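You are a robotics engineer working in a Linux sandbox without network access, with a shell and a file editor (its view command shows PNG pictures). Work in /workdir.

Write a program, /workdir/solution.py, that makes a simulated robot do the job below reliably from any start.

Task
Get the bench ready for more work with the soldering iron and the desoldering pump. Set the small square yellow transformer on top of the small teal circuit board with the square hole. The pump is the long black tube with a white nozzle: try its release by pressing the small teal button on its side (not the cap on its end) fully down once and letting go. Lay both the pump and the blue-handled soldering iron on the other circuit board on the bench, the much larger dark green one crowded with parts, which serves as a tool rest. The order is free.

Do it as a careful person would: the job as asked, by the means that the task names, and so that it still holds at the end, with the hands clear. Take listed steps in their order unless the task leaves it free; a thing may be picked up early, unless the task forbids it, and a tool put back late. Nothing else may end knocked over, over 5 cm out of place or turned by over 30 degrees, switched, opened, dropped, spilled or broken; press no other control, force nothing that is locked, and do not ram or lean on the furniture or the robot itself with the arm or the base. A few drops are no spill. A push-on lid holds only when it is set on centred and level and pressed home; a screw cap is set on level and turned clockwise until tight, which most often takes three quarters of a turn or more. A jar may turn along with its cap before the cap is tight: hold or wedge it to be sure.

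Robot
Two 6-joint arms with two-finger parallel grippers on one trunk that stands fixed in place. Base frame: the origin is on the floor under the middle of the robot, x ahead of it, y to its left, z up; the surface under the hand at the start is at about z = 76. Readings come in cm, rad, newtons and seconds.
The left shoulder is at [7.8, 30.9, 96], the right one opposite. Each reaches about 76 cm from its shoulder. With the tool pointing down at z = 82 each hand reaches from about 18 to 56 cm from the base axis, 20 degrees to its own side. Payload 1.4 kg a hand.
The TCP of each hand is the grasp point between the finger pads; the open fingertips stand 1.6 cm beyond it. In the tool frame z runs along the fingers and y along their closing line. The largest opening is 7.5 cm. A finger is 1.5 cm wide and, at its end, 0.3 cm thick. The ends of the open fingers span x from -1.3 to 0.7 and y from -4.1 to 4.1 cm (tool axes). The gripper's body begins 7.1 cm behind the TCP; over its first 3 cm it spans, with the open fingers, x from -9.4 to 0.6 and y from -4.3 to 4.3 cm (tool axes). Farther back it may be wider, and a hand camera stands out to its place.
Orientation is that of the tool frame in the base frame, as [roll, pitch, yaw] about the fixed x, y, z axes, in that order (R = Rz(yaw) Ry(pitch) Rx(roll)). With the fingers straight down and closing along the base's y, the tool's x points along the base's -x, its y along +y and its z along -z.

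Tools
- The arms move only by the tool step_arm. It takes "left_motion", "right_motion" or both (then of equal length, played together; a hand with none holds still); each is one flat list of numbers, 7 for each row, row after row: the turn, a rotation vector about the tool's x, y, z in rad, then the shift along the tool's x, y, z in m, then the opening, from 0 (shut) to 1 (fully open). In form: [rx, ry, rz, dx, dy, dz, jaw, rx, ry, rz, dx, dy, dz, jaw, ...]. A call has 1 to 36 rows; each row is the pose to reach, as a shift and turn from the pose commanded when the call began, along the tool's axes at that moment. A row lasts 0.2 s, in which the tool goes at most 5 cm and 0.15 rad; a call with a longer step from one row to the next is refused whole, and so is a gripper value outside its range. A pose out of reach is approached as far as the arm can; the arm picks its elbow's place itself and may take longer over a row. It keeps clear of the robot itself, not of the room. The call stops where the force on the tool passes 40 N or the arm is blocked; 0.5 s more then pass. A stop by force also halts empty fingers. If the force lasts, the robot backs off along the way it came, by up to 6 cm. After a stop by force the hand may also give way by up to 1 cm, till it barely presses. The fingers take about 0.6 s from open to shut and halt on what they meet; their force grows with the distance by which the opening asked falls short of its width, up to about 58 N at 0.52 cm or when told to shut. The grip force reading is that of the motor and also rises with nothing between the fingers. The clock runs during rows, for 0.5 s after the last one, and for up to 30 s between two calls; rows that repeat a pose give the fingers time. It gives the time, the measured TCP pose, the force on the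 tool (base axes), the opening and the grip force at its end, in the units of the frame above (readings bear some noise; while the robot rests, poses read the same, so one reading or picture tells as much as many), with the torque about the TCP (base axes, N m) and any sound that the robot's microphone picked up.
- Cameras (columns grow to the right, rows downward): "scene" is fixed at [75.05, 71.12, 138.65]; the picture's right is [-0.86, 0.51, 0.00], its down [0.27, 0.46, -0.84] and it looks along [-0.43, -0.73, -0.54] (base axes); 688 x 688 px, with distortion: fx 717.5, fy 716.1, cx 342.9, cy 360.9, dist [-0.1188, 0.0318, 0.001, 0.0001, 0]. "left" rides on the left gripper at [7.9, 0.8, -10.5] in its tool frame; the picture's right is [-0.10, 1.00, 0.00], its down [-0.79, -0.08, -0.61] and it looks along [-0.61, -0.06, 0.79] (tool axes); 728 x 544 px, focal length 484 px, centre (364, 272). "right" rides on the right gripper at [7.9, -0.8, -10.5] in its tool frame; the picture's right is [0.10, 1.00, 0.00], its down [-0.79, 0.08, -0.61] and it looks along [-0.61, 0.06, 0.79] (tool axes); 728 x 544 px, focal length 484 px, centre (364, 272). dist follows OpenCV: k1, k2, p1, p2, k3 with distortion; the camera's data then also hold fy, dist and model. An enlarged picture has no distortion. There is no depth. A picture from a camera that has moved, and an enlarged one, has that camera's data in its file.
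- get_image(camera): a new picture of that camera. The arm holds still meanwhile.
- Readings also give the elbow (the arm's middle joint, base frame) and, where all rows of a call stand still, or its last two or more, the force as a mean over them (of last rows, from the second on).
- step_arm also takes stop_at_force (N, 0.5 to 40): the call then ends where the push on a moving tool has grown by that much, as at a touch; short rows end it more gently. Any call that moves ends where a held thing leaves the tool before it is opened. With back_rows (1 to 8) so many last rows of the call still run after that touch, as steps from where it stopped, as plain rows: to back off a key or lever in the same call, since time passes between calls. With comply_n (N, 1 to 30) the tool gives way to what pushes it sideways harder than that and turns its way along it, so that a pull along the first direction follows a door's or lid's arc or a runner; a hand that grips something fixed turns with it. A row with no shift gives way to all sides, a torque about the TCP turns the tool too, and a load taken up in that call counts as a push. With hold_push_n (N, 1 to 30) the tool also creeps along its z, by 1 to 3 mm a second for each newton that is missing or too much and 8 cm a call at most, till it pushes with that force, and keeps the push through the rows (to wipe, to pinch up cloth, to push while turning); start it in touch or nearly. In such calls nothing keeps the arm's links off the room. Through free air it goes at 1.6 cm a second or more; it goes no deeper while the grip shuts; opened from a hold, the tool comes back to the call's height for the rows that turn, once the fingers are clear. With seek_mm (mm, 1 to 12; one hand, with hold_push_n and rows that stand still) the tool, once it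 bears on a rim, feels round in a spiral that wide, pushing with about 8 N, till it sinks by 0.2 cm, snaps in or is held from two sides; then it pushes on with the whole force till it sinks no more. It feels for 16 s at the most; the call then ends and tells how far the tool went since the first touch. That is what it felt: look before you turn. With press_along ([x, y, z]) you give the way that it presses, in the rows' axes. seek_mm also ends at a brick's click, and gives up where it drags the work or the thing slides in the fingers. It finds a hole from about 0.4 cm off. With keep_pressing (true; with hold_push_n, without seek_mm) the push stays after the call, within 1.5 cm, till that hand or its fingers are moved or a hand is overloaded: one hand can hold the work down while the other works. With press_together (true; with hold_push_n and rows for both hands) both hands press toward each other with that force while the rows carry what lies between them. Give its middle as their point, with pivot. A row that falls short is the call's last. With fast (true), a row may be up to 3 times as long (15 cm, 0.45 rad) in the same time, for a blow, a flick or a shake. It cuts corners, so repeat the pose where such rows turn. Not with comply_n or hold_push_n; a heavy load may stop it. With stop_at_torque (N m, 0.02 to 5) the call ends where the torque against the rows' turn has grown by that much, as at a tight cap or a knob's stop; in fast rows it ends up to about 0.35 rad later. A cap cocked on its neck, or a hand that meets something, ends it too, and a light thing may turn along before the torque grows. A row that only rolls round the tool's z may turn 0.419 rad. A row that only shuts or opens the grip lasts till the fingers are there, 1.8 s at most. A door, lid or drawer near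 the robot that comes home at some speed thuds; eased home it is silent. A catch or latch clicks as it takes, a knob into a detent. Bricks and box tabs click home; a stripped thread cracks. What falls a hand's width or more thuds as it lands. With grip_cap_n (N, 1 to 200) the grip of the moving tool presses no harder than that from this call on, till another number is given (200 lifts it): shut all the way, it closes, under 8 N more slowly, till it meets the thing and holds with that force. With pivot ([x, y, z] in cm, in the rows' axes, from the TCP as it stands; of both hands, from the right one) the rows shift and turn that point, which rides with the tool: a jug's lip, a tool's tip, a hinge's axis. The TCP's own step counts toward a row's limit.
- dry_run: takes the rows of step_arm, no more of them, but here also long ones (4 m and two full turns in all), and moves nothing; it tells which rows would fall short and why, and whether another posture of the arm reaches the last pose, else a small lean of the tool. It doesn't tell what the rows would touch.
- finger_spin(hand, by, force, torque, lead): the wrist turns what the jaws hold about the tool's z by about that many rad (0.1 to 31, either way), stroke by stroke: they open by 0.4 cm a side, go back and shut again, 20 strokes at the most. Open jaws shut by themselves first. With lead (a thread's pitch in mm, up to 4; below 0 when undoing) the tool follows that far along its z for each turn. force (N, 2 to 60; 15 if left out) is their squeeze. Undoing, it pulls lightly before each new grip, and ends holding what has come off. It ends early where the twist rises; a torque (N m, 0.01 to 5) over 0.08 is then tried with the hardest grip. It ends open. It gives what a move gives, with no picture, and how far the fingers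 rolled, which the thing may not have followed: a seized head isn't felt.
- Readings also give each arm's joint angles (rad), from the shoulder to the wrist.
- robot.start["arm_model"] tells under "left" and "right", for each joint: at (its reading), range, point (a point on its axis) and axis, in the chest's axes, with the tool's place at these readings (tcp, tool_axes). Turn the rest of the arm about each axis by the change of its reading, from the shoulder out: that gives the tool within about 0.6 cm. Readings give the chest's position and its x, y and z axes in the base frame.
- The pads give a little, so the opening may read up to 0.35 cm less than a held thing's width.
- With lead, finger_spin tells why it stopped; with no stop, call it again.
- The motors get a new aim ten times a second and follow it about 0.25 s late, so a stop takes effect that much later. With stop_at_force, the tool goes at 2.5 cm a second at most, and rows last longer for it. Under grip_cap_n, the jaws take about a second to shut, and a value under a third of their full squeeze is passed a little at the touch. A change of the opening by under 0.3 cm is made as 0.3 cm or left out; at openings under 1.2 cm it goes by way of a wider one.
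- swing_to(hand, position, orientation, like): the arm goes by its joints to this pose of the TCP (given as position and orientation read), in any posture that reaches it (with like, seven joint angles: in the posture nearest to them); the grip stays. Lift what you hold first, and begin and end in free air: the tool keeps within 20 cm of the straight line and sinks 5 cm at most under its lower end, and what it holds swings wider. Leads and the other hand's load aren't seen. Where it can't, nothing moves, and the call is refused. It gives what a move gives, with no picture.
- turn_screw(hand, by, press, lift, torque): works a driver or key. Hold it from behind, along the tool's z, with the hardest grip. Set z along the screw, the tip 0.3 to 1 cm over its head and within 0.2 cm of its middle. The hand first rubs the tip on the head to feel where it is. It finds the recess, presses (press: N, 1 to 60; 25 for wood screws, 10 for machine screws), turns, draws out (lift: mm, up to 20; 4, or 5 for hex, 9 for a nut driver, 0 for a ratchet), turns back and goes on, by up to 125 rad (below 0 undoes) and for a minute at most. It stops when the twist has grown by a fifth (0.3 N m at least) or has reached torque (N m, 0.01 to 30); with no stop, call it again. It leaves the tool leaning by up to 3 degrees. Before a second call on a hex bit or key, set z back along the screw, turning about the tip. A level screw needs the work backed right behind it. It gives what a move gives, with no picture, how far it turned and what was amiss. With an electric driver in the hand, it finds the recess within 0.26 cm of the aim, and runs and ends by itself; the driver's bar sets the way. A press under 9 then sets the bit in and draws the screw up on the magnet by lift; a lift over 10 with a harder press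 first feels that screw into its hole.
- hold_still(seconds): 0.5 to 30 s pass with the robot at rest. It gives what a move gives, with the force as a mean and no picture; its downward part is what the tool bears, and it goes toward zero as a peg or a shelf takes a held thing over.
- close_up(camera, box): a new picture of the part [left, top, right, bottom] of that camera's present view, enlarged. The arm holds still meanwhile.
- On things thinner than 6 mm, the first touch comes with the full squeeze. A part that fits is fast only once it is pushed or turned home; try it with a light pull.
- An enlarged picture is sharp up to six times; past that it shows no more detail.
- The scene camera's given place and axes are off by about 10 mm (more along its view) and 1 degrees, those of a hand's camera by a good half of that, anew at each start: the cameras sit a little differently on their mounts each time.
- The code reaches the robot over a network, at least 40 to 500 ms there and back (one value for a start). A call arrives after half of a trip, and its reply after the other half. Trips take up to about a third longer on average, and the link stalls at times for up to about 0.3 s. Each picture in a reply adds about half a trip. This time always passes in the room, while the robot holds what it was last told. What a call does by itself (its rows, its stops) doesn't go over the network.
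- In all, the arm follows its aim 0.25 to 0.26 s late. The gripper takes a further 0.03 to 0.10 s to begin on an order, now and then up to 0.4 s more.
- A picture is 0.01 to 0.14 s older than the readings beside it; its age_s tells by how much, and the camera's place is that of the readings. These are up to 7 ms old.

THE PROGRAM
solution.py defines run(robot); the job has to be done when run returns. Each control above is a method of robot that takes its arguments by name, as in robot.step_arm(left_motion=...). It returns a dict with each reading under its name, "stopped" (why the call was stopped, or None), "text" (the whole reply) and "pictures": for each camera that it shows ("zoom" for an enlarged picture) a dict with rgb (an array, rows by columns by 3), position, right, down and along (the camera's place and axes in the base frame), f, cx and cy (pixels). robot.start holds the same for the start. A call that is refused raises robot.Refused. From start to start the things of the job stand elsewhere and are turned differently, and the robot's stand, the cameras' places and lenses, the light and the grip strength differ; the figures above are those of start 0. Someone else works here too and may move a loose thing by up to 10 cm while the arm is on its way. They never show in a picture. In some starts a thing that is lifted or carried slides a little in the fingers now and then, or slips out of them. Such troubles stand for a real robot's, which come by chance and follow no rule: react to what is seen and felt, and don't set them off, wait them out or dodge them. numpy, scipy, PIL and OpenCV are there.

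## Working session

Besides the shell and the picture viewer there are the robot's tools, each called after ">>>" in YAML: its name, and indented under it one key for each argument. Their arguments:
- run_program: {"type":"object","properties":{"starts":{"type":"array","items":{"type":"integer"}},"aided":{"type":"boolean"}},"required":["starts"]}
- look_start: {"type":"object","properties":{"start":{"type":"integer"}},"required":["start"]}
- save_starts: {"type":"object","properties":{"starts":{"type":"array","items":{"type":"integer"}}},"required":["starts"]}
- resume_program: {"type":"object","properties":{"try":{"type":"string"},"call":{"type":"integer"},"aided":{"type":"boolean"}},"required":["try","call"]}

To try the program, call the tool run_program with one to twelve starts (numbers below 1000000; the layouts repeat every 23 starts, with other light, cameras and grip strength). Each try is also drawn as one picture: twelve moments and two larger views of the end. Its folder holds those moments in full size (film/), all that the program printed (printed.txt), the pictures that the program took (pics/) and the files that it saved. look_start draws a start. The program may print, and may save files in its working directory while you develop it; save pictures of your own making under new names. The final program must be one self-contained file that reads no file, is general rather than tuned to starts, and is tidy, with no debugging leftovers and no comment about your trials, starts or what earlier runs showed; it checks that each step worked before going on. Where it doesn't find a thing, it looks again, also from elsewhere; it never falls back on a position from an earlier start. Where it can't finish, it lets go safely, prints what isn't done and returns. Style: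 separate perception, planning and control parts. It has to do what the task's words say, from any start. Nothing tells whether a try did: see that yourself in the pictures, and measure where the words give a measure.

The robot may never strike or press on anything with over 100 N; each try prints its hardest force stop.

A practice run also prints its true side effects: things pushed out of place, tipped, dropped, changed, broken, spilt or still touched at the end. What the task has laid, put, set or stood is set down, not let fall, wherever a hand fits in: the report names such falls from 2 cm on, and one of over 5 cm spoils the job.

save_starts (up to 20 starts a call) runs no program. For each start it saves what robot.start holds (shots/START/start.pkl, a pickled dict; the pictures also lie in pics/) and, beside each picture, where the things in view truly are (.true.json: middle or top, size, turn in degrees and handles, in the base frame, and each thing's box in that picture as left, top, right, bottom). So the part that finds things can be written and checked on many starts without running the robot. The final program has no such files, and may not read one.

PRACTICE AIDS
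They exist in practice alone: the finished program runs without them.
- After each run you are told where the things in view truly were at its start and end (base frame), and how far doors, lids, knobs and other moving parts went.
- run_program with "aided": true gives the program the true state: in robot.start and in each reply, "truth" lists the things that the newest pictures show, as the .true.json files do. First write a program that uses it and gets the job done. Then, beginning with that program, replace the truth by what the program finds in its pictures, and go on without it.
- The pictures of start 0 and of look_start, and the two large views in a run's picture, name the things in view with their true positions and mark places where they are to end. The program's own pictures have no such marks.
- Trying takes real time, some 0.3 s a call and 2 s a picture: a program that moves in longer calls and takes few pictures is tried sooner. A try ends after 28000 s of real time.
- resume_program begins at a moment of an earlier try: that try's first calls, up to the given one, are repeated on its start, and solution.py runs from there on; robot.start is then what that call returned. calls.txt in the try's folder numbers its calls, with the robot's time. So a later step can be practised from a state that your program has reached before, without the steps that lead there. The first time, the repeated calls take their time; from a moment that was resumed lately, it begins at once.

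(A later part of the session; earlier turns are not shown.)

```bash
cd /workdir; cat src/30_find.py
```

```text
# ----------------------------------------------------------------------------------------------
# Perception: the things. A thing's pose has its x axis along its length.
# ----------------------------------------------------------------------------------------------

IRON, PUMP, TRANSFORMER = "soldering iron", "desoldering pump", "transformer"
GREEN_BOARD, TEAL_BOARD = "green board", "teal board"
SIZE = {IRON: np.array([21.8, 2.6, 2.2]), PUMP: np.array([20.0, 2.2, 2.2]),
        TRANSFORMER: np.array([3.0, 2.9, 1.3]), GREEN_BOARD: np.array([21.0, 17.0, 1.5]),
        TEAL_BOARD: np.array([11.5, 10.0, 1.7])}
GRIP_WIDTH = {IRON: 1.85, PUMP: 2.2, TRANSFORMER: 2.9}
GOALS = {IRON: GREEN_BOARD, PUMP: GREEN_BOARD, TRANSFORMER: TEAL_BOARD}
SURFACE = {GREEN_BOARD: 0.3, TEAL_BOARD: 1.7}
HOLE_MIDDLE = np.array([-1.6, 2.0, 0.85])
# The pump's x points to its nozzle and its z along the button; the iron's x points to its tip.
CAP, BUTTON, NOZZLE = np.array([-9.0, 0, 0]), np.array([-2.92, 0, 1.3]), np.array([9.25, 0, 0])
PUMP_MARKS = [(CAP, "teal", 0.6, 2.6), (BUTTON, "teal", 0.1, 1.3), (NOZZLE, "white", 0.25, 2.0)]
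ON_ITS_SIDE = 112 * DEG
TUBE = np.array(list(itertools.product(np.linspace(-1.5, 7, 12), (-0.7, -0.25, 0.25, 0.7), [0.0])))
FAN = np.array([level_pose((0, 0, 0), yaw * DEG) for yaw in range(0, 360, 3)])
# Rings round the iron's blue handle: place, radius, and how far to each side they are seen as blue.
HANDLE_RINGS = [(-8.0, 0.62, 1.05), (-7.0, 0.68, 1.5), (-2.0, 0.82, 1.5), (-1.0, 0.83, 1.05)]
WHEEL, IRON_REAR = np.array([-6.0, 0, 0.7]), np.array([-10.9, 0, 0])
IRON_RISE = 4 * DEG
# The transformer lies flat, or leans on a board's edge.
TRANSFORMER_LEANS = [np.eye(4)] + [pose_of(rotation=turn(22 * DEG * heading(yaw * DEG))) for yaw in (0, 90, 180, 270)]
WORK_RADIUS = 78.0
CORNERS = np.array(list(itertools.product((-0.5, 0.5), repeat=3)))


@dataclass
class Blob:
    middle: np.ndarray
    area: float
    outline: np.ndarray
    cut: np.ndarray


class Colours:
    """A view's colour masks and their blobs. The hand's own grey gives the white balance."""

    def __init__(self, view):
        self.view, self.found = view, {}

    @cached_property
    def masks(self):
        view = self.view
        hand = np.median(view.rgb[cv2.dilate(view.free, np.ones((51, 51), np.uint8)) == 0][::7], axis=0) + 1
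        gains = np.clip(hand[1] / hand, 0.8, 1.1).astype(np.float32)
        red, green, blue = (cv2.GaussianBlur(view.rgb.astype(np.float32), (0, 0), 0.9) * gains).transpose(2, 0, 1)
        yellow = (red > 0.83 * green) & (red < 1.08 * green) & (green > 70) & (green > 1.07 * blue) & (red > blue)
        pale = (green > 125) & (red > 0.8 * green) & (red < 1.15 * green)
        masks = {
            "greenish": (green > 1.14 * red + 3) & (blue < 1.15 * green) & (blue > 0.7 * green),
            "teal": (green > red + np.clip(0.7 * red, 50, 85)) & (blue < 1.2 * green) & (blue > 0.93 * green),
            "shiny": (green > 100) & (green > red) & (blue > 0.82 * green) & (blue < 1.03 * green),
            "white": (green > 130) & (red > 0.85 * green) & (blue > 0.8 * green),
            "blue": (blue > 1.35 * green) & (blue > 1.7 * red) & (blue > 70),
            "yellow": yellow,
            "pale": pale,
            "cream": pale | yellow,
            "deep yellow": yellow & (green > 1.17 * blue),
            "dark": (green < 135) & (red < 1.02 * blue + 1) & (red > 0.85 * green - 2) & (blue < 1.3 * green + 3),
            "bench": (red > 1.08 * blue) & (red > 0.93 * green),
            "steel": (green > 85) & (green < 235) & (blue > 0.96 * green) & (blue < 1.3 * red) & (red < 1.04 * blue),
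        }
        masks["ground"] = (masks["greenish"] | masks["bench"]) & ~masks["dark"]
        masks["cord"] = masks["dark"] | (green < 0.6 * cv2.morphologyEx(green, cv2.MORPH_CLOSE, disc(7)) - 10)
        return {colour: mask & view.free for colour, mask in masks.items()}

    @cached_property
    def grey(self):
        return cv2.GaussianBlur(self.view.rgb.mean(axis=2, dtype=np.float32), (0, 0), 0.9)

    @cached_property
    def ground_distance(self):
        """How many pixels each pixel lies from the bench and the boards; less than 0 on them."""
        ground = cv2.morphologyEx(self.masks["ground"], cv2.MORPH_OPEN, disc(1))
        outside, inside = (np.minimum(cv2.distanceTransform(mask, cv2.DIST_L2, 5), 99) for mask in (1 - ground, ground))
        return outside - inside

    def blobs(self, colour, close=0, open_=1):
        if (colour, close, open_) not in self.found:
            mask = cv2.morphologyEx(self.masks[colour], cv2.MORPH_CLOSE, disc(close))
            mask = cv2.morphologyEx(mask, cv2.MORPH_OPEN, disc(open_)) & self.view.free
            inner = cv2.erode(self.view.free, disc(2), borderValue=0)
            blobs = []
            for contour in cv2.findContours(mask, cv2.RETR_LIST, cv2.CHAIN_APPROX_NONE)[0]:
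                moments, outline = cv2.moments(contour), contour[:, 0]
                if moments["m00"] > 8 and cv2.contourArea(contour, True) < 0:
                    middle = np.array([moments["m10"], moments["m01"]]) / moments["m00"]
                    cut = inner[outline[:, 1], outline[:, 0]] == 0
                    blobs.append(Blob(middle, moments["m00"] + len(outline) / 2, outline.astype(float), cut))
            self.found[colour, close, open_] = blobs
        return self.found[colour, close, open_]

    def pixel_size(self, point):
        return max(transform(inverse(self.view.camera), point)[2], 1.0) / self.view.focal

    def sized(self, blobs, z, least, most):
        """The blobs that would be of this area (cm2) on the level z, with their places there."""
        places = [self.view.on_level(blob.middle, z) for blob in blobs]
        return [(blob, place) for blob, place in zip(blobs, places)
                if least < blob.area * self.pixel_size(place) ** 2 < most
                and norm(place - self.view.eye) < 55 and norm(place[:2]) < WORK_RADIUS]


def share(sights, colour, points, unseen=0.0):
    """The share of the points in view that have this colour; it tends to `unseen` if few are in view."""
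    hits, seen = unseen, 1.0
    for sight in sights:
        pixels = sight.view.project(points)
        hits = hits + sample(sight.masks[colour], pixels).sum(axis=-1)
        seen = seen + sample(sight.view.free, pixels).sum(axis=-1)
    return hits / seen


def strip(start, end, across):
    """Points on two lines beside a thing's axis, in its own frame."""
    return np.vstack([np.linspace([start, side, 0], [end, side, 0], 12) for side in (-across, across)])


def nudged(pose, change):
    """The pose shifted along the base's axes, turned about z, tipped, and rolled about its length."""
    across = unit(np.cross(UP, pose[:3, 0]))
    rotation = turn(UP * change[3]) @ turn(across * change[4]) @ pose[:3, :3] @ turn([change[5], 0, 0])
    return pose_of(pose[:3, 3] + change[:3], rotation)


def refine(guess, spread, misses):
    """The pose near `guess` that makes `misses` least; `spread` tells how far it may be off."""
    def weighed(change):
        miss = misses(nudged(guess, change * spread))
        return np.r_[miss * np.sqrt(2 / (1 + np.hypot(1, miss))), change]

    return nudged(guess, least_squares(weighed, np.zeros(6), max_nfev=30).x * spread)


def outline_misses(sight, blobs, points):
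    """How far (cm) the points' outline lies from that of the blobs, in each of 16 directions."""
    outline, cut = np.vstack([b.outline for b in blobs]), np.concatenate([b.cut for b in blobs])
    slant = yaw_of(np.linalg.svd(outline - outline.mean(axis=0), full_matrices=False)[2][0])
    angles = slant + np.arange(16) * np.pi / 8
    directions = np.array([np.cos(angles), np.sin(angles)])
    extents = outline @ directions
    misses = (sight.view.project(points) @ directions).max(axis=0) - extents.max(axis=0) - 0.5
    hidden = (cut[:, None] & (extents > extents.max(axis=0) - 2)).any(axis=0)
    return np.where(hidden, np.minimum(misses, 0), misses) * sight.pixel_size(points.mean(axis=0))


def best_of(candidates, least):
    score, pose = max(candidates, key=lambda candidate: candidate[0], default=(-np.inf, None))
    return pose if score >= least else None


def distinct(poses, distance, angle):
    kept = []
    for pose in poses:
        if all(norm(pose[:3, 3] - other[:3, 3]) > distance or norm(pose[:3, 0] - other[:3, 0]) > angle
               for other in kept):
            kept.append(pose)
    return kept


def pump_marks(sights, pose, gate):
    """The blobs that show the cap, the button and the nozzle of a pump near this pose."""
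    marks = []
    for sight, (index, (spot, colour, least, most)) in itertools.product(sights, enumerate(PUMP_MARKS)):
        point = transform(pose, spot * [1, 1, 0 if gate > BUTTON[2] else 1])
        size, pixel = sight.pixel_size(point), sight.view.project(point)
        blobs = [b for b in sight.blobs(colour) if least < b.area * size ** 2 < most and b.cut.mean() < 0.1]
        blob = min(blobs, key=lambda b: norm(b.middle - pixel), default=None)
        if blob and norm(blob.middle - pixel) * size < gate:
            marks.append((index, sight, blob.middle, size))
    return marks


def guess_pump(sights, z):
    """Poses that lay the tube through two of its marks, or from its nozzle along something black."""
    guesses = []
    for sight, roll in itertools.product(sights, (0, -ON_ITS_SIDE, ON_ITS_SIDE)):
        rolled = pose_of(rotation=turn([roll, 0, 0]))
        spots = transform(rolled, [CAP, BUTTON, NOZZLE])
        seen = [[place for _, place in sight.sized(sight.blobs(colour), z + spot[2], least, most)]
                for spot, (_, colour, least, most) in zip(spots, PUMP_MARKS)]
        poses = []
        for i, j in itertools.combinations(range(3), 2):
            span = spots[j] - spots[i]
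            poses += [level_pose(a, yaw_of(b - a) - yaw_of(span)) @ pose_of(-spots[i]) @ rolled
                      for a, b in itertools.product(seen[i], seen[j])
                      if abs(norm(b - a) - norm(span)) < 0.8 + 0.07 * norm(span)]
        for nozzle in seen[2] if roll == 0 else []:
            fan = pose_of(nozzle) @ FAN @ pose_of(-NOZZLE, turn([np.pi, 0, 0]))
            poses.append(fan[share([sight], "dark", transform_all(fan, TUBE)).argmax()])
        guesses += [(share([sight], "dark", transform(levelled(pose), TUBE)), pose) for pose in poses]
    guesses = [pose for black, pose in guesses if black > 0.5]
    guesses.sort(key=lambda pose: share(sights, "ground", transform(levelled(pose), TUBE), 1.0) - 0.02 * pose[2, 2])
    return distinct(guesses, 0.7, 0.07)[:12]


def tube_misses(sight, pose):
    """How far (cm) the tube would stand out over the bench or a board, at some places along it."""
    axis = transform(pose, np.linspace([-1.5, 0, 0], [6.5, 0, 0], 5))
    pixels = sight.view.project(axis)
    room = sample(sight.ground_distance, pixels, 99) * [sight.pixel_size(point) for point in axis]
    return np.maximum(0, 1.0 - room)


def button_exposure(sights, pose):
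    """In about how many of the views the button of a pump in this pose would show."""
    button = transform(pose, [BUTTON])
    return sum(np.clip(0.7 + 2 * unit(sight.view.eye - button[0]) @ pose[:3, 2], 0, 1)
               for sight in sights if sight.view.shows(button)[0])


def fit_pump(sights, guess, spread):
    """How well (about 0 to 1) a pump near the guess explains the views, and its pose."""
    def misses(pose):
        return np.concatenate([(sight.view.project(transform(pose, PUMP_MARKS[index][0])) - pixel) * size / 0.06
                               for index, sight, pixel, size in marks] + [tube_misses(s, pose) / 0.15 for s in sights])

    wanted = min(0.6 * len(sights), 1.8)
    sights = [sight for sight in sights if sight.view.shows(transform(guess, TUBE)).any()]
    if not sights:
        return 0.0, guess
    pose = guess
    for gate in (1.9, 0.5):
        marks = pump_marks(sights, pose, gate)
        pose = refine(guess, spread, misses)
    marks = pump_marks(sights, pose, 0.4)
    kinds = {mark[0] for mark in marks}
    if 1 not in kinds and button_exposure(sights, pose) > 1.0:
        rolled = [with_roll(pose, way * ON_ITS_SIDE) for way in (-1, 1)]
        pose = min(pose, *rolled, key=partial(button_exposure, sights))
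    in_view = sum(sight.view.shows(transform(pose, [CAP, BUTTON, NOZZLE])).sum() for sight in sights)
    marked = 0.1 * len(kinds) + 0.3 * len(marks) / max(in_view, 3)
    tube = with_roll(pose, 0)
    black, ground = (share(sights, colour, transform(tube, TUBE)) for colour in ("dark", "ground"))
    guard = min(share(sights, "ground", transform(pose, strip(-8, -3.5, 0.1) - depth * UP)) for depth in (0, 0.7))
    around = min(share(sights, "ground", transform(tube, side), 0.2) for side in np.split(strip(-8, 7, 1.9), 2))
    views = sum(sight.view.shows(transform(pose, TUBE)).mean() for sight in sights)
    doubt = 3 * ground + 0.7 * guard + max(0, 0.2 - around) + 0.4 * max(0, wanted - views)
    oddness = max(0, abs(pose[2, 0]) - 0.07) + 0.1 * (pose[2, 2] < -0.8)
    return marked + 0.6 * black - doubt - oddness - 0.2, pose


def iron_likeness(sights, poses):
    """For each pose, how much the colours along it are those of the iron (1 at best)."""
    def part(colour, points, unseen):
        return share(sights, colour, transform_all(poses, points), unseen)

    blue = part("blue", strip(-7.6, -1.4, 0.25) + 0.35 * UP, 0.0)
    grip = part("dark", strip(-0.4, 3.0, 0.35) + 0.4 * UP, 0.6)
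    shaft = 1 - part("bench", strip(5.5, 9.0, 0.1), 0.3) - part("greenish", strip(5.5, 9.0, 0.1), 0.0)
    wheel = 1 - part("blue", WHEEL + strip(-0.25, 0.25, 0.3), 0.5)
    return 0.7 * blue + 0.45 * grip + 0.15 * shaft + 0.15 * wheel - 0.4


def guess_iron(sights, z):
    guesses = []
    for sight in sights:
        for _, place in sight.sized(sight.blobs("blue", close=2), z, 2.5, 22):
            poses = np.array([level_pose(place + ahead * heading(yaw), yaw)
                              for yaw in np.arange(0, 360, 6) * DEG for ahead in (2.5, 3.5, 4.5, 6.0)])
            likeness = iron_likeness([sight], poses)
            guesses.append((likeness.max(), poses[likeness.argmax()]))
    guesses.sort(key=lambda guess: -guess[0])
    poses = distinct([guess for likeness, guess in guesses if likeness > 0.45], 1.5, 0.3)[:5]
    reverse = level_pose((HANDLE_RINGS[0][0] + HANDLE_RINGS[-1][0], 0, 0), np.pi)
    return [nudged(pose @ way, [0, 0, 0, 0, -IRON_RISE, 0]) for pose in poses for way in (np.eye(4), reverse)]


def handle_points(pose, eye):
    """The part of the blue handle's surface that faces a camera at `eye`."""
    towards = transform(inverse(pose), eye)
    return transform(pose, [(x, radius * np.cos(angle), radius * np.sin(angle)) for x, radius, arc in HANDLE_RINGS
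                            for angle in np.arctan2(towards[2], towards[1]) + np.linspace(-arc, arc, 13)])


def handle_blobs(sight, pose):
    """The blue blobs that lie along the handle of an iron near this pose."""
    axis = transform(pose, strip(HANDLE_RINGS[0][0], HANDLE_RINGS[-1][0], 0))
    size, pixels = sight.pixel_size(axis.mean(axis=0)), sight.view.project(axis)
    blobs = [b for b in sight.blobs("blue", close=2)
             if b.area * size ** 2 > 0.5 and norm(pixels - b.middle).min() * size < 1.3]
    return blobs if sum(b.area for b in blobs) * size ** 2 > 2.5 else []


def fit_iron(sights, guess, spread):
    """How well (about 0 to 1) an iron near the guess explains the views, and its pose."""
    def misses(pose):
        return np.concatenate([outline_misses(s, blobs, handle_points(pose, s.view.eye)) for s, blobs in shown]) / 0.1

    shown = [(sight, blobs) for sight in sights for blobs in [handle_blobs(sight, guess)] if blobs]
    if not shown:
        return 0.0, guess
    pose = refine(guess, spread, misses)
    return iron_likeness(sights, pose[None])[0] - 0.1 * np.mean(np.minimum(abs(misses(pose)), 6)), pose


def transformer_blobs(sight):
    return [blob for colour, close in (("pale", 1), ("yellow", 1), ("deep yellow", 3))
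            for blob in sight.blobs(colour, close, open_=5)]


def guess_transformer(sights, z):
    guesses = []
    for sight in sights:
        for blob, place in sight.sized(transformer_blobs(sight), z, 6.0, 19):
            if blob.cut.mean() < 0.15:
                poses = [level_pose(place, yaw) for yaw in np.arange(0, 90, 10) * DEG]
                misses = [outline_misses(sight, [blob], transform(pose, CORNERS * SIZE[TRANSFORMER])) for pose in poses]
                guesses.append(poses[np.std(misses, axis=1).argmin()])
    return [pose @ lean for pose in distinct(guesses, 0.7, 2.0) for lean in TRANSFORMER_LEANS]


def pin_contrast(sights, pose):
    """How striped the picture is beyond the two ends of the transformer, where its pins would be."""
    contrasts = [0.0]
    for sight, end in itertools.product(sights, (-1, 1)):
        spots = [[[end * x, y, -0.1] for y in np.linspace(-1.1, 1.1, 34)] for x in np.linspace(1.7, 2.5, 7)]
        pixels = sight.view.project(transform(pose, spots))
        body = cv2.convexHull(sight.view.project(transform(pose, CORNERS * SIZE[TRANSFORMER])).astype(np.float32))
        clear = [cv2.pointPolygonTest(body, tuple(line[17]), True) < -1 for line in pixels]
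        grey = np.log(sample(sight.grey, pixels) + 20)[clear & sight.view.shows(transform(pose, spots)).all(axis=1)]
        if len(grey):
            ripple = abs(2 * grey[:, 4:-4] - grey[:, :-8] - grey[:, 8:])
            contrasts.append(np.median(ripple, axis=1).max())
    return max(contrasts)


def fit_transformer(sights, guess, spread):
    """How well (about 0 to 1) a transformer near the guess explains the views, and its pose."""
    def outline(sight, blob, pose):
        return outline_misses(sight, [blob], transform(pose, CORNERS * (SIZE[TRANSFORMER] - 0.1)))

    def misses(pose):
        return np.concatenate([outline(sight, blob, pose) for sight, blob in shown.items()]) / 0.08

    shown = {}
    for sight in sights:
        size, pixel = sight.pixel_size(guess[:3, 3]), sight.view.project(guess[:3, 3])
        blobs = [b for b in transformer_blobs(sight)
                 if norm(b.middle - pixel) * size < 1.8 and 4 < b.area * size ** 2 < 20]
        if blobs:
            shown[sight] = min(blobs, key=lambda blob: abs(outline(sight, blob, guess).mean()))
    if not shown:
        return 0.0, guess
    pose = refine(guess, spread, misses)
    cream = share(sights, "cream", transform(pose, strip(-1.0, 1.0, 0.8) + 0.5 * UP))
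    yellow = share(sights, "yellow", transform(pose, strip(-0.6, 0.6, 0.3) + 0.5 * UP))
    around = share(sights, "cream", transform(pose, [3.2 * heading(angle) for angle in np.arange(0, 6.2, 0.3)]))
    score = cream - 0.3 * np.mean(np.minimum(abs(misses(pose)), 5)) - max(0, 0.2 - yellow) - 0.3 * around
    score -= 0.2 * (len(shown) < min(2, len(sights))) + 0.2 * norm(pose[:2, 2])
    return score, max(pose, pose @ level_pose((0, 0, 0), np.pi / 2), key=lambda turned: pin_contrast(shown, turned))


FINDERS = {IRON: (guess_iron, fit_iron), PUMP: (guess_pump, fit_pump),
           TRANSFORMER: (guess_transformer, fit_transformer)}
SPREAD = {IRON: np.array([2, 2, 0.5, 0.3, 0.03, 1e-3]), PUMP: np.array([3, 3, 0.5, 0.5, 0.04, 1.5]),
          TRANSFORMER: np.array([1, 1, 0.6, 0.3, 1e-3, 1e-3])}
BENCH_TRUST = {IRON: 0.05, PUMP: 0.3, TRANSFORMER: 0.02}
LEAST_SCORE = 0.35


def lies_on(thing, board_name, board, margin=0.0):
    """Whether the thing's middle is over the board, at least `margin` from its edges."""
    return board_name in SURFACE and all(
        abs(transform(inverse(board), thing[:3, 3])[:2]) < SIZE[board_name][:2] / 2 - margin)


def without(places, *names):
    return {name: pose for name, pose in places.items() if name not in names}


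def placed(pose, balls):
    """Balls (x, y, z, radius), taken from this pose's frame to the base frame."""
    return np.column_stack([transform(pose, balls[:, :3]), balls[:, 3]])


def body_balls(name, pose):
    length, width = SIZE[name][:2]
    return placed(pose, np.array([(x, 0, 0, width / 2) for x in np.linspace(-0.5, 0.5, 12) * (length - width)]))


def gap_to_things(balls, places):
    gaps = [norm(np.maximum(abs(transform(inverse(levelled(pose)), balls[:, :3])) - SIZE[name] / 2, 0)) - balls[:, 3]
            for name, pose in places.items()]
    return np.min(gaps, initial=np.inf)


def find_thing(name, sights, places, least):
    """The thing's pose as these views show it, or None. With nothing under it, it must lie flat on the bench."""
    guess, fit = FINDERS[name]
    flat = BENCH_Z + 0.1 + SIZE[name][2] / 2
    guesses = guess(sights, flat) + guess(sights, flat + 1.3) + ([places[name]] if name in places else [])
    pose = best_of([fit(sights, pose, SPREAD[name]) for pose in guesses], least)
    if pose is None or any(lies_on(pose, other, place) for other, place in places.items()):
        return pose
    lying = moved(pose, (flat - pose[2, 3]) * UP)
    if pose[2, 3] < flat + 0.7 or gap_to_things(body_balls(name, lying), without(places, name)) > 0:
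        return fit(sights, lying, SPREAD[name] * [1, 1, BENCH_TRUST[name], 1, 1, 1])[1]
    return pose


def track_thing(name, sight, pose):
    """The thing's pose in one view, if it still lies within about a centimetre of `pose`, or None."""
    seen = best_of([FINDERS[name][1]([sight], pose, SPREAD[name] * [0.2, 0.2, 0.03, 0.06, 0.1, 0.2])], 0.1)
    if seen is None or norm(seen[:3, 3] - pose[:3, 3]) > 1.3:
        return None
    turned = yaw_of(seen[:3, 0]) - yaw_of(pose[:3, 0])
    return seen @ level_pose((0, 0, 0), wrap(turned, np.pi / 2) - turned)


def shows_body(name, sight, pose):
    """Whether a view from too near to show the whole thing has its colour where its middle should be."""
    colour, start, end = {IRON: ("dark", -0.4, 3.0), PUMP: ("dark", 0.0, 6.0), TRANSFORMER: ("cream", -1, 1)}[name]
    return share([sight], colour, transform(with_roll(pose, 0), strip(start, end, 0.35) + 0.4 * UP), 1.0) > 0.5


def cord_share(sights, name, pose, along):
    """How much of the places where the fingers would come down beside the thing is taken by the black cord."""
    spots = np.vstack([strip(along - 1.6, along + 1.6, GRIP_WIDTH[name] / 2 + gap) for gap in (0.4, 0.7, 1.1)])
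    steepest = max(sights, key=lambda sight: -abs(unit(sight.view.eye - pose[:3, 3]) @ levelled(pose)[:3, 1]))
    return share([steepest], "cord", transform(levelled(pose), spots))


def clutter(sights, name, pose, spot):
    """How much of the bench round the middle of a spot is taken by black things other than this one."""
    points = transform(spot, np.vstack([strip(-5, 3, across) for across in (0.3, 0.9, 1.5, 2.1, 2.7)]) - 0.7 * UP)
    own = (abs(transform(inverse(levelled(pose)), points)) < SIZE[name] / 2 + 1.5).all(axis=1)
    return share(sights, "dark", points[~own])


def cord_passes(sights, pose):
    """The places along the lying pump where the cord comes close: on its near or left side, and on the other."""
    along, sides = np.arange(-12, 12, 0.1), []
    axis = transform(pose, along[:, None] * [1, 0, 0])
    for side in np.sign(pose[1, 1] - pose[0, 1]) * np.array([1, -1]):
        dark, seen = 0, 0.5
        for sight in sights:
            line = axis + side * 1.8 * unit(np.cross(sight.view.eye - pose[:3, 3], pose[:3, 0]))
            dark += np.convolve(sample(sight.masks["dark"], sight.view.project(line)), np.ones(15), "same") > 1.5
            seen += sight.view.shows(line)
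        sides.append(along[dark / seen > 0.45])
    return sides


def cord_hooks_cap(sights, pose):
    """Whether the cord bends round the pump's rear end, without lying over its tube."""
    near, far = cord_passes(sights, pose)
    return len(near) > 0 and np.median(near) < BUTTON[0] and all(far < BUTTON[0])


def trace_cord(sights, iron, length=24):
    """Points 1 cm apart along the cord from the iron's rear on, as far as it stands out from the ground."""
    points, yaw = [np.r_[transform(iron, IRON_REAR)[:2], BENCH_Z + 0.4]], yaw_of(-iron[:3, 0])
    for _ in range(length):
        yaws = yaw + np.linspace(-0.8, 0.8, 17)
        lines = points[-1] + np.array([np.outer(np.linspace(0.6, 2.0, 8), heading(way)) for way in yaws])
        shares = share(sights, "cord", lines)
        if shares.max() < 0.3:
            break
        yaw = np.average(yaws, weights=shares ** 4)
        points.append(points[-1] + heading(yaw))
    return points


def find_snag(sights, places):
    """The place of a dish that stands between the cord and the green board, or None."""
    board, patch = places[GREEN_BOARD][:3, 3], np.vstack([strip(1, 7, across) for across in (0.5, 1.5)]) + 0.5 * UP
    patches = np.array([transform(level_pose(point, yaw_of(board - point)), patch)
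                        for point in trace_cord(sights, places[IRON])])
    spots = patches.mean(axis=1)
    shares = share(sights, "steel", patches) * (norm(spots - board) > SIZE[GREEN_BOARD][0])
    return spots[shares.argmax()] if shares.max() > 0.4 else None


def is_in_place(name, places):
    pose, board = places[name], GOALS[name]
    ends = [pose @ pose_of((end * SIZE[name][0], 0, 0)) for end in (-0.33, 0.33)]
    sunk = name == TRANSFORMER and pose[2, 3] < BENCH_Z + SURFACE[board] + SIZE[name][2] / 2 - 0.6
    return (not sunk and lies_on(pose, board, places[board], 2.0)
            and all(lies_on(end, board, places[board]) for end in ends))


def tools_cross(places):
    """Whether one of the two tools lies on the other."""
    if IRON not in places or PUMP not in places:
        return False
    iron, pump = (transform(places[name], np.linspace([-9, 0, 0], [9, 0, 0], 40))[:, :2] for name in (IRON, PUMP))
    return norm(iron[:, None] - pump).min() < 0.6


class BoardMap:
    """A top view of where the pictures show a board and where they show something else."""

    SCALE, CORNER, SPAN, RIM = 2.5, np.array([8.0, -65.0]), (70, 130), 1.5

    def __init__(self, name, sights):
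        self.name, self.sights, layers = name, sights, 0
        z = BENCH_Z + SURFACE[name]
        for sight in sights:
            masks = np.dstack([sight.masks[colour] for colour in ("greenish", "shiny", "bench")] + [sight.view.free])
            masks = cv2.blur(masks.astype(np.float32), (5, 5))
            layers = layers + sight.view.from_above(masks, self.CORNER, self.SPAN, self.SCALE, z)
        self.seen = (layers[..., 3] > 0.9).astype(np.float32)
        greenish, shiny, bench = (layers[..., :3] / np.maximum(layers[..., 3:], 0.9)).transpose(2, 0, 1)
        shiny = shiny * cv2.dilate((greenish > 0.3).astype(np.uint8), disc(3 * self.SCALE))
        teal = cv2.morphologyEx(cv2.morphologyEx(shiny, cv2.MORPH_CLOSE, disc(1)), cv2.MORPH_OPEN, disc(4))
        green = cv2.morphologyEx(np.minimum(2 * greenish, 1), cv2.MORPH_CLOSE, disc(4)) * (1 - bench)
        if name == TEAL_BOARD:
            self.inside, self.outside = teal + np.maximum(teal, green) - 1, 1 - teal - np.maximum(teal, green)
        else:
            self.inside, self.outside = 1.5 * green - 0.5 - 0.5 * bench - teal, 1 - 2 * green * (1 - teal)

    def scores(self, yaw):
        """How well the board fits at this yaw with its middle in each cell, and how much of it is in view."""
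        def mean(layer, weights):
            return cv2.filter2D(layer * self.seen, -1, weights / weights.sum(), borderType=cv2.BORDER_CONSTANT)

        steps = np.arange(-40, 41) / self.SCALE
        grid = np.stack(np.meshgrid(steps, steps, indexing="ij"), axis=-1)
        beyond = (abs(grid @ turn([0, 0, yaw])[:2, :2]) - SIZE[self.name][:2] / 2).max(axis=-1)
        body = np.clip(0.5 - beyond * self.SCALE, 0, 1)
        rim = np.clip(0.5 - (beyond - self.RIM) * self.SCALE, 0, 1) - body
        return 0.6 * mean(self.inside, body) + 0.4 * mean(self.outside, rim), 0.6 * mean(1, body) + 0.4 * mean(1, rim)

    def find(self, least):
        """The board's pose, or None."""
        candidates = []
        for yaw in np.arange(0, 180, 2) * DEG:
            scores = self.scores(yaw)[0]
            cell = np.unravel_index(scores.argmax(), scores.shape)
            position = np.r_[self.CORNER + np.array(cell) / self.SCALE, BENCH_Z + SIZE[self.name][2] / 2]
            candidates.append((scores[cell], level_pose(position, yaw)))
        pose = best_of(candidates, least)
        if pose is None or self.name != TEAL_BOARD:
            return pose
        hole = HOLE_MIDDLE + strip(-0.8, 0.8, 0.8)
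        turns = [pose @ level_pose((0, 0, 0), quarter * np.pi / 2) for quarter in range(4)]
        return min(turns, key=lambda turned: sum(share(self.sights, colour, transform(turned, hole), 0.4)
                                                 for colour in ("shiny", "greenish")))


def track_board(name, earlier, sight, pose):
    """The board's pose in one view, by how its pattern has shifted since the earlier views, or None."""
    z = BENCH_Z + SURFACE[name]
    now = flat_features(sight.view, pose[:3, 3], 44, z)
    pairs = np.vstack([pair_features(flat_features(old.view, pose[:3, 3], 28, z), now, 16) for old in earlier])
    pairs = pairs[(abs(transform(inverse(pose), pairs[:, 0])[:, :2]) < SIZE[name][:2] / 2).all(axis=1)]
    if len(pairs) < 10:
        return None
    motion, agreeing = cv2.estimateAffinePartial2D(*pairs[..., :2].transpose(1, 0, 2).copy(), ransacReprojThreshold=0.5)
    if agreeing.sum() < 10 or abs(norm(motion[:, 0]) - 1) > 0.15:
        return None
    return level_pose([*motion @ pose[[0, 1, 3], 3], pose[2, 3]], yaw_of(motion[:, :2] @ pose[:2, 0]))
```

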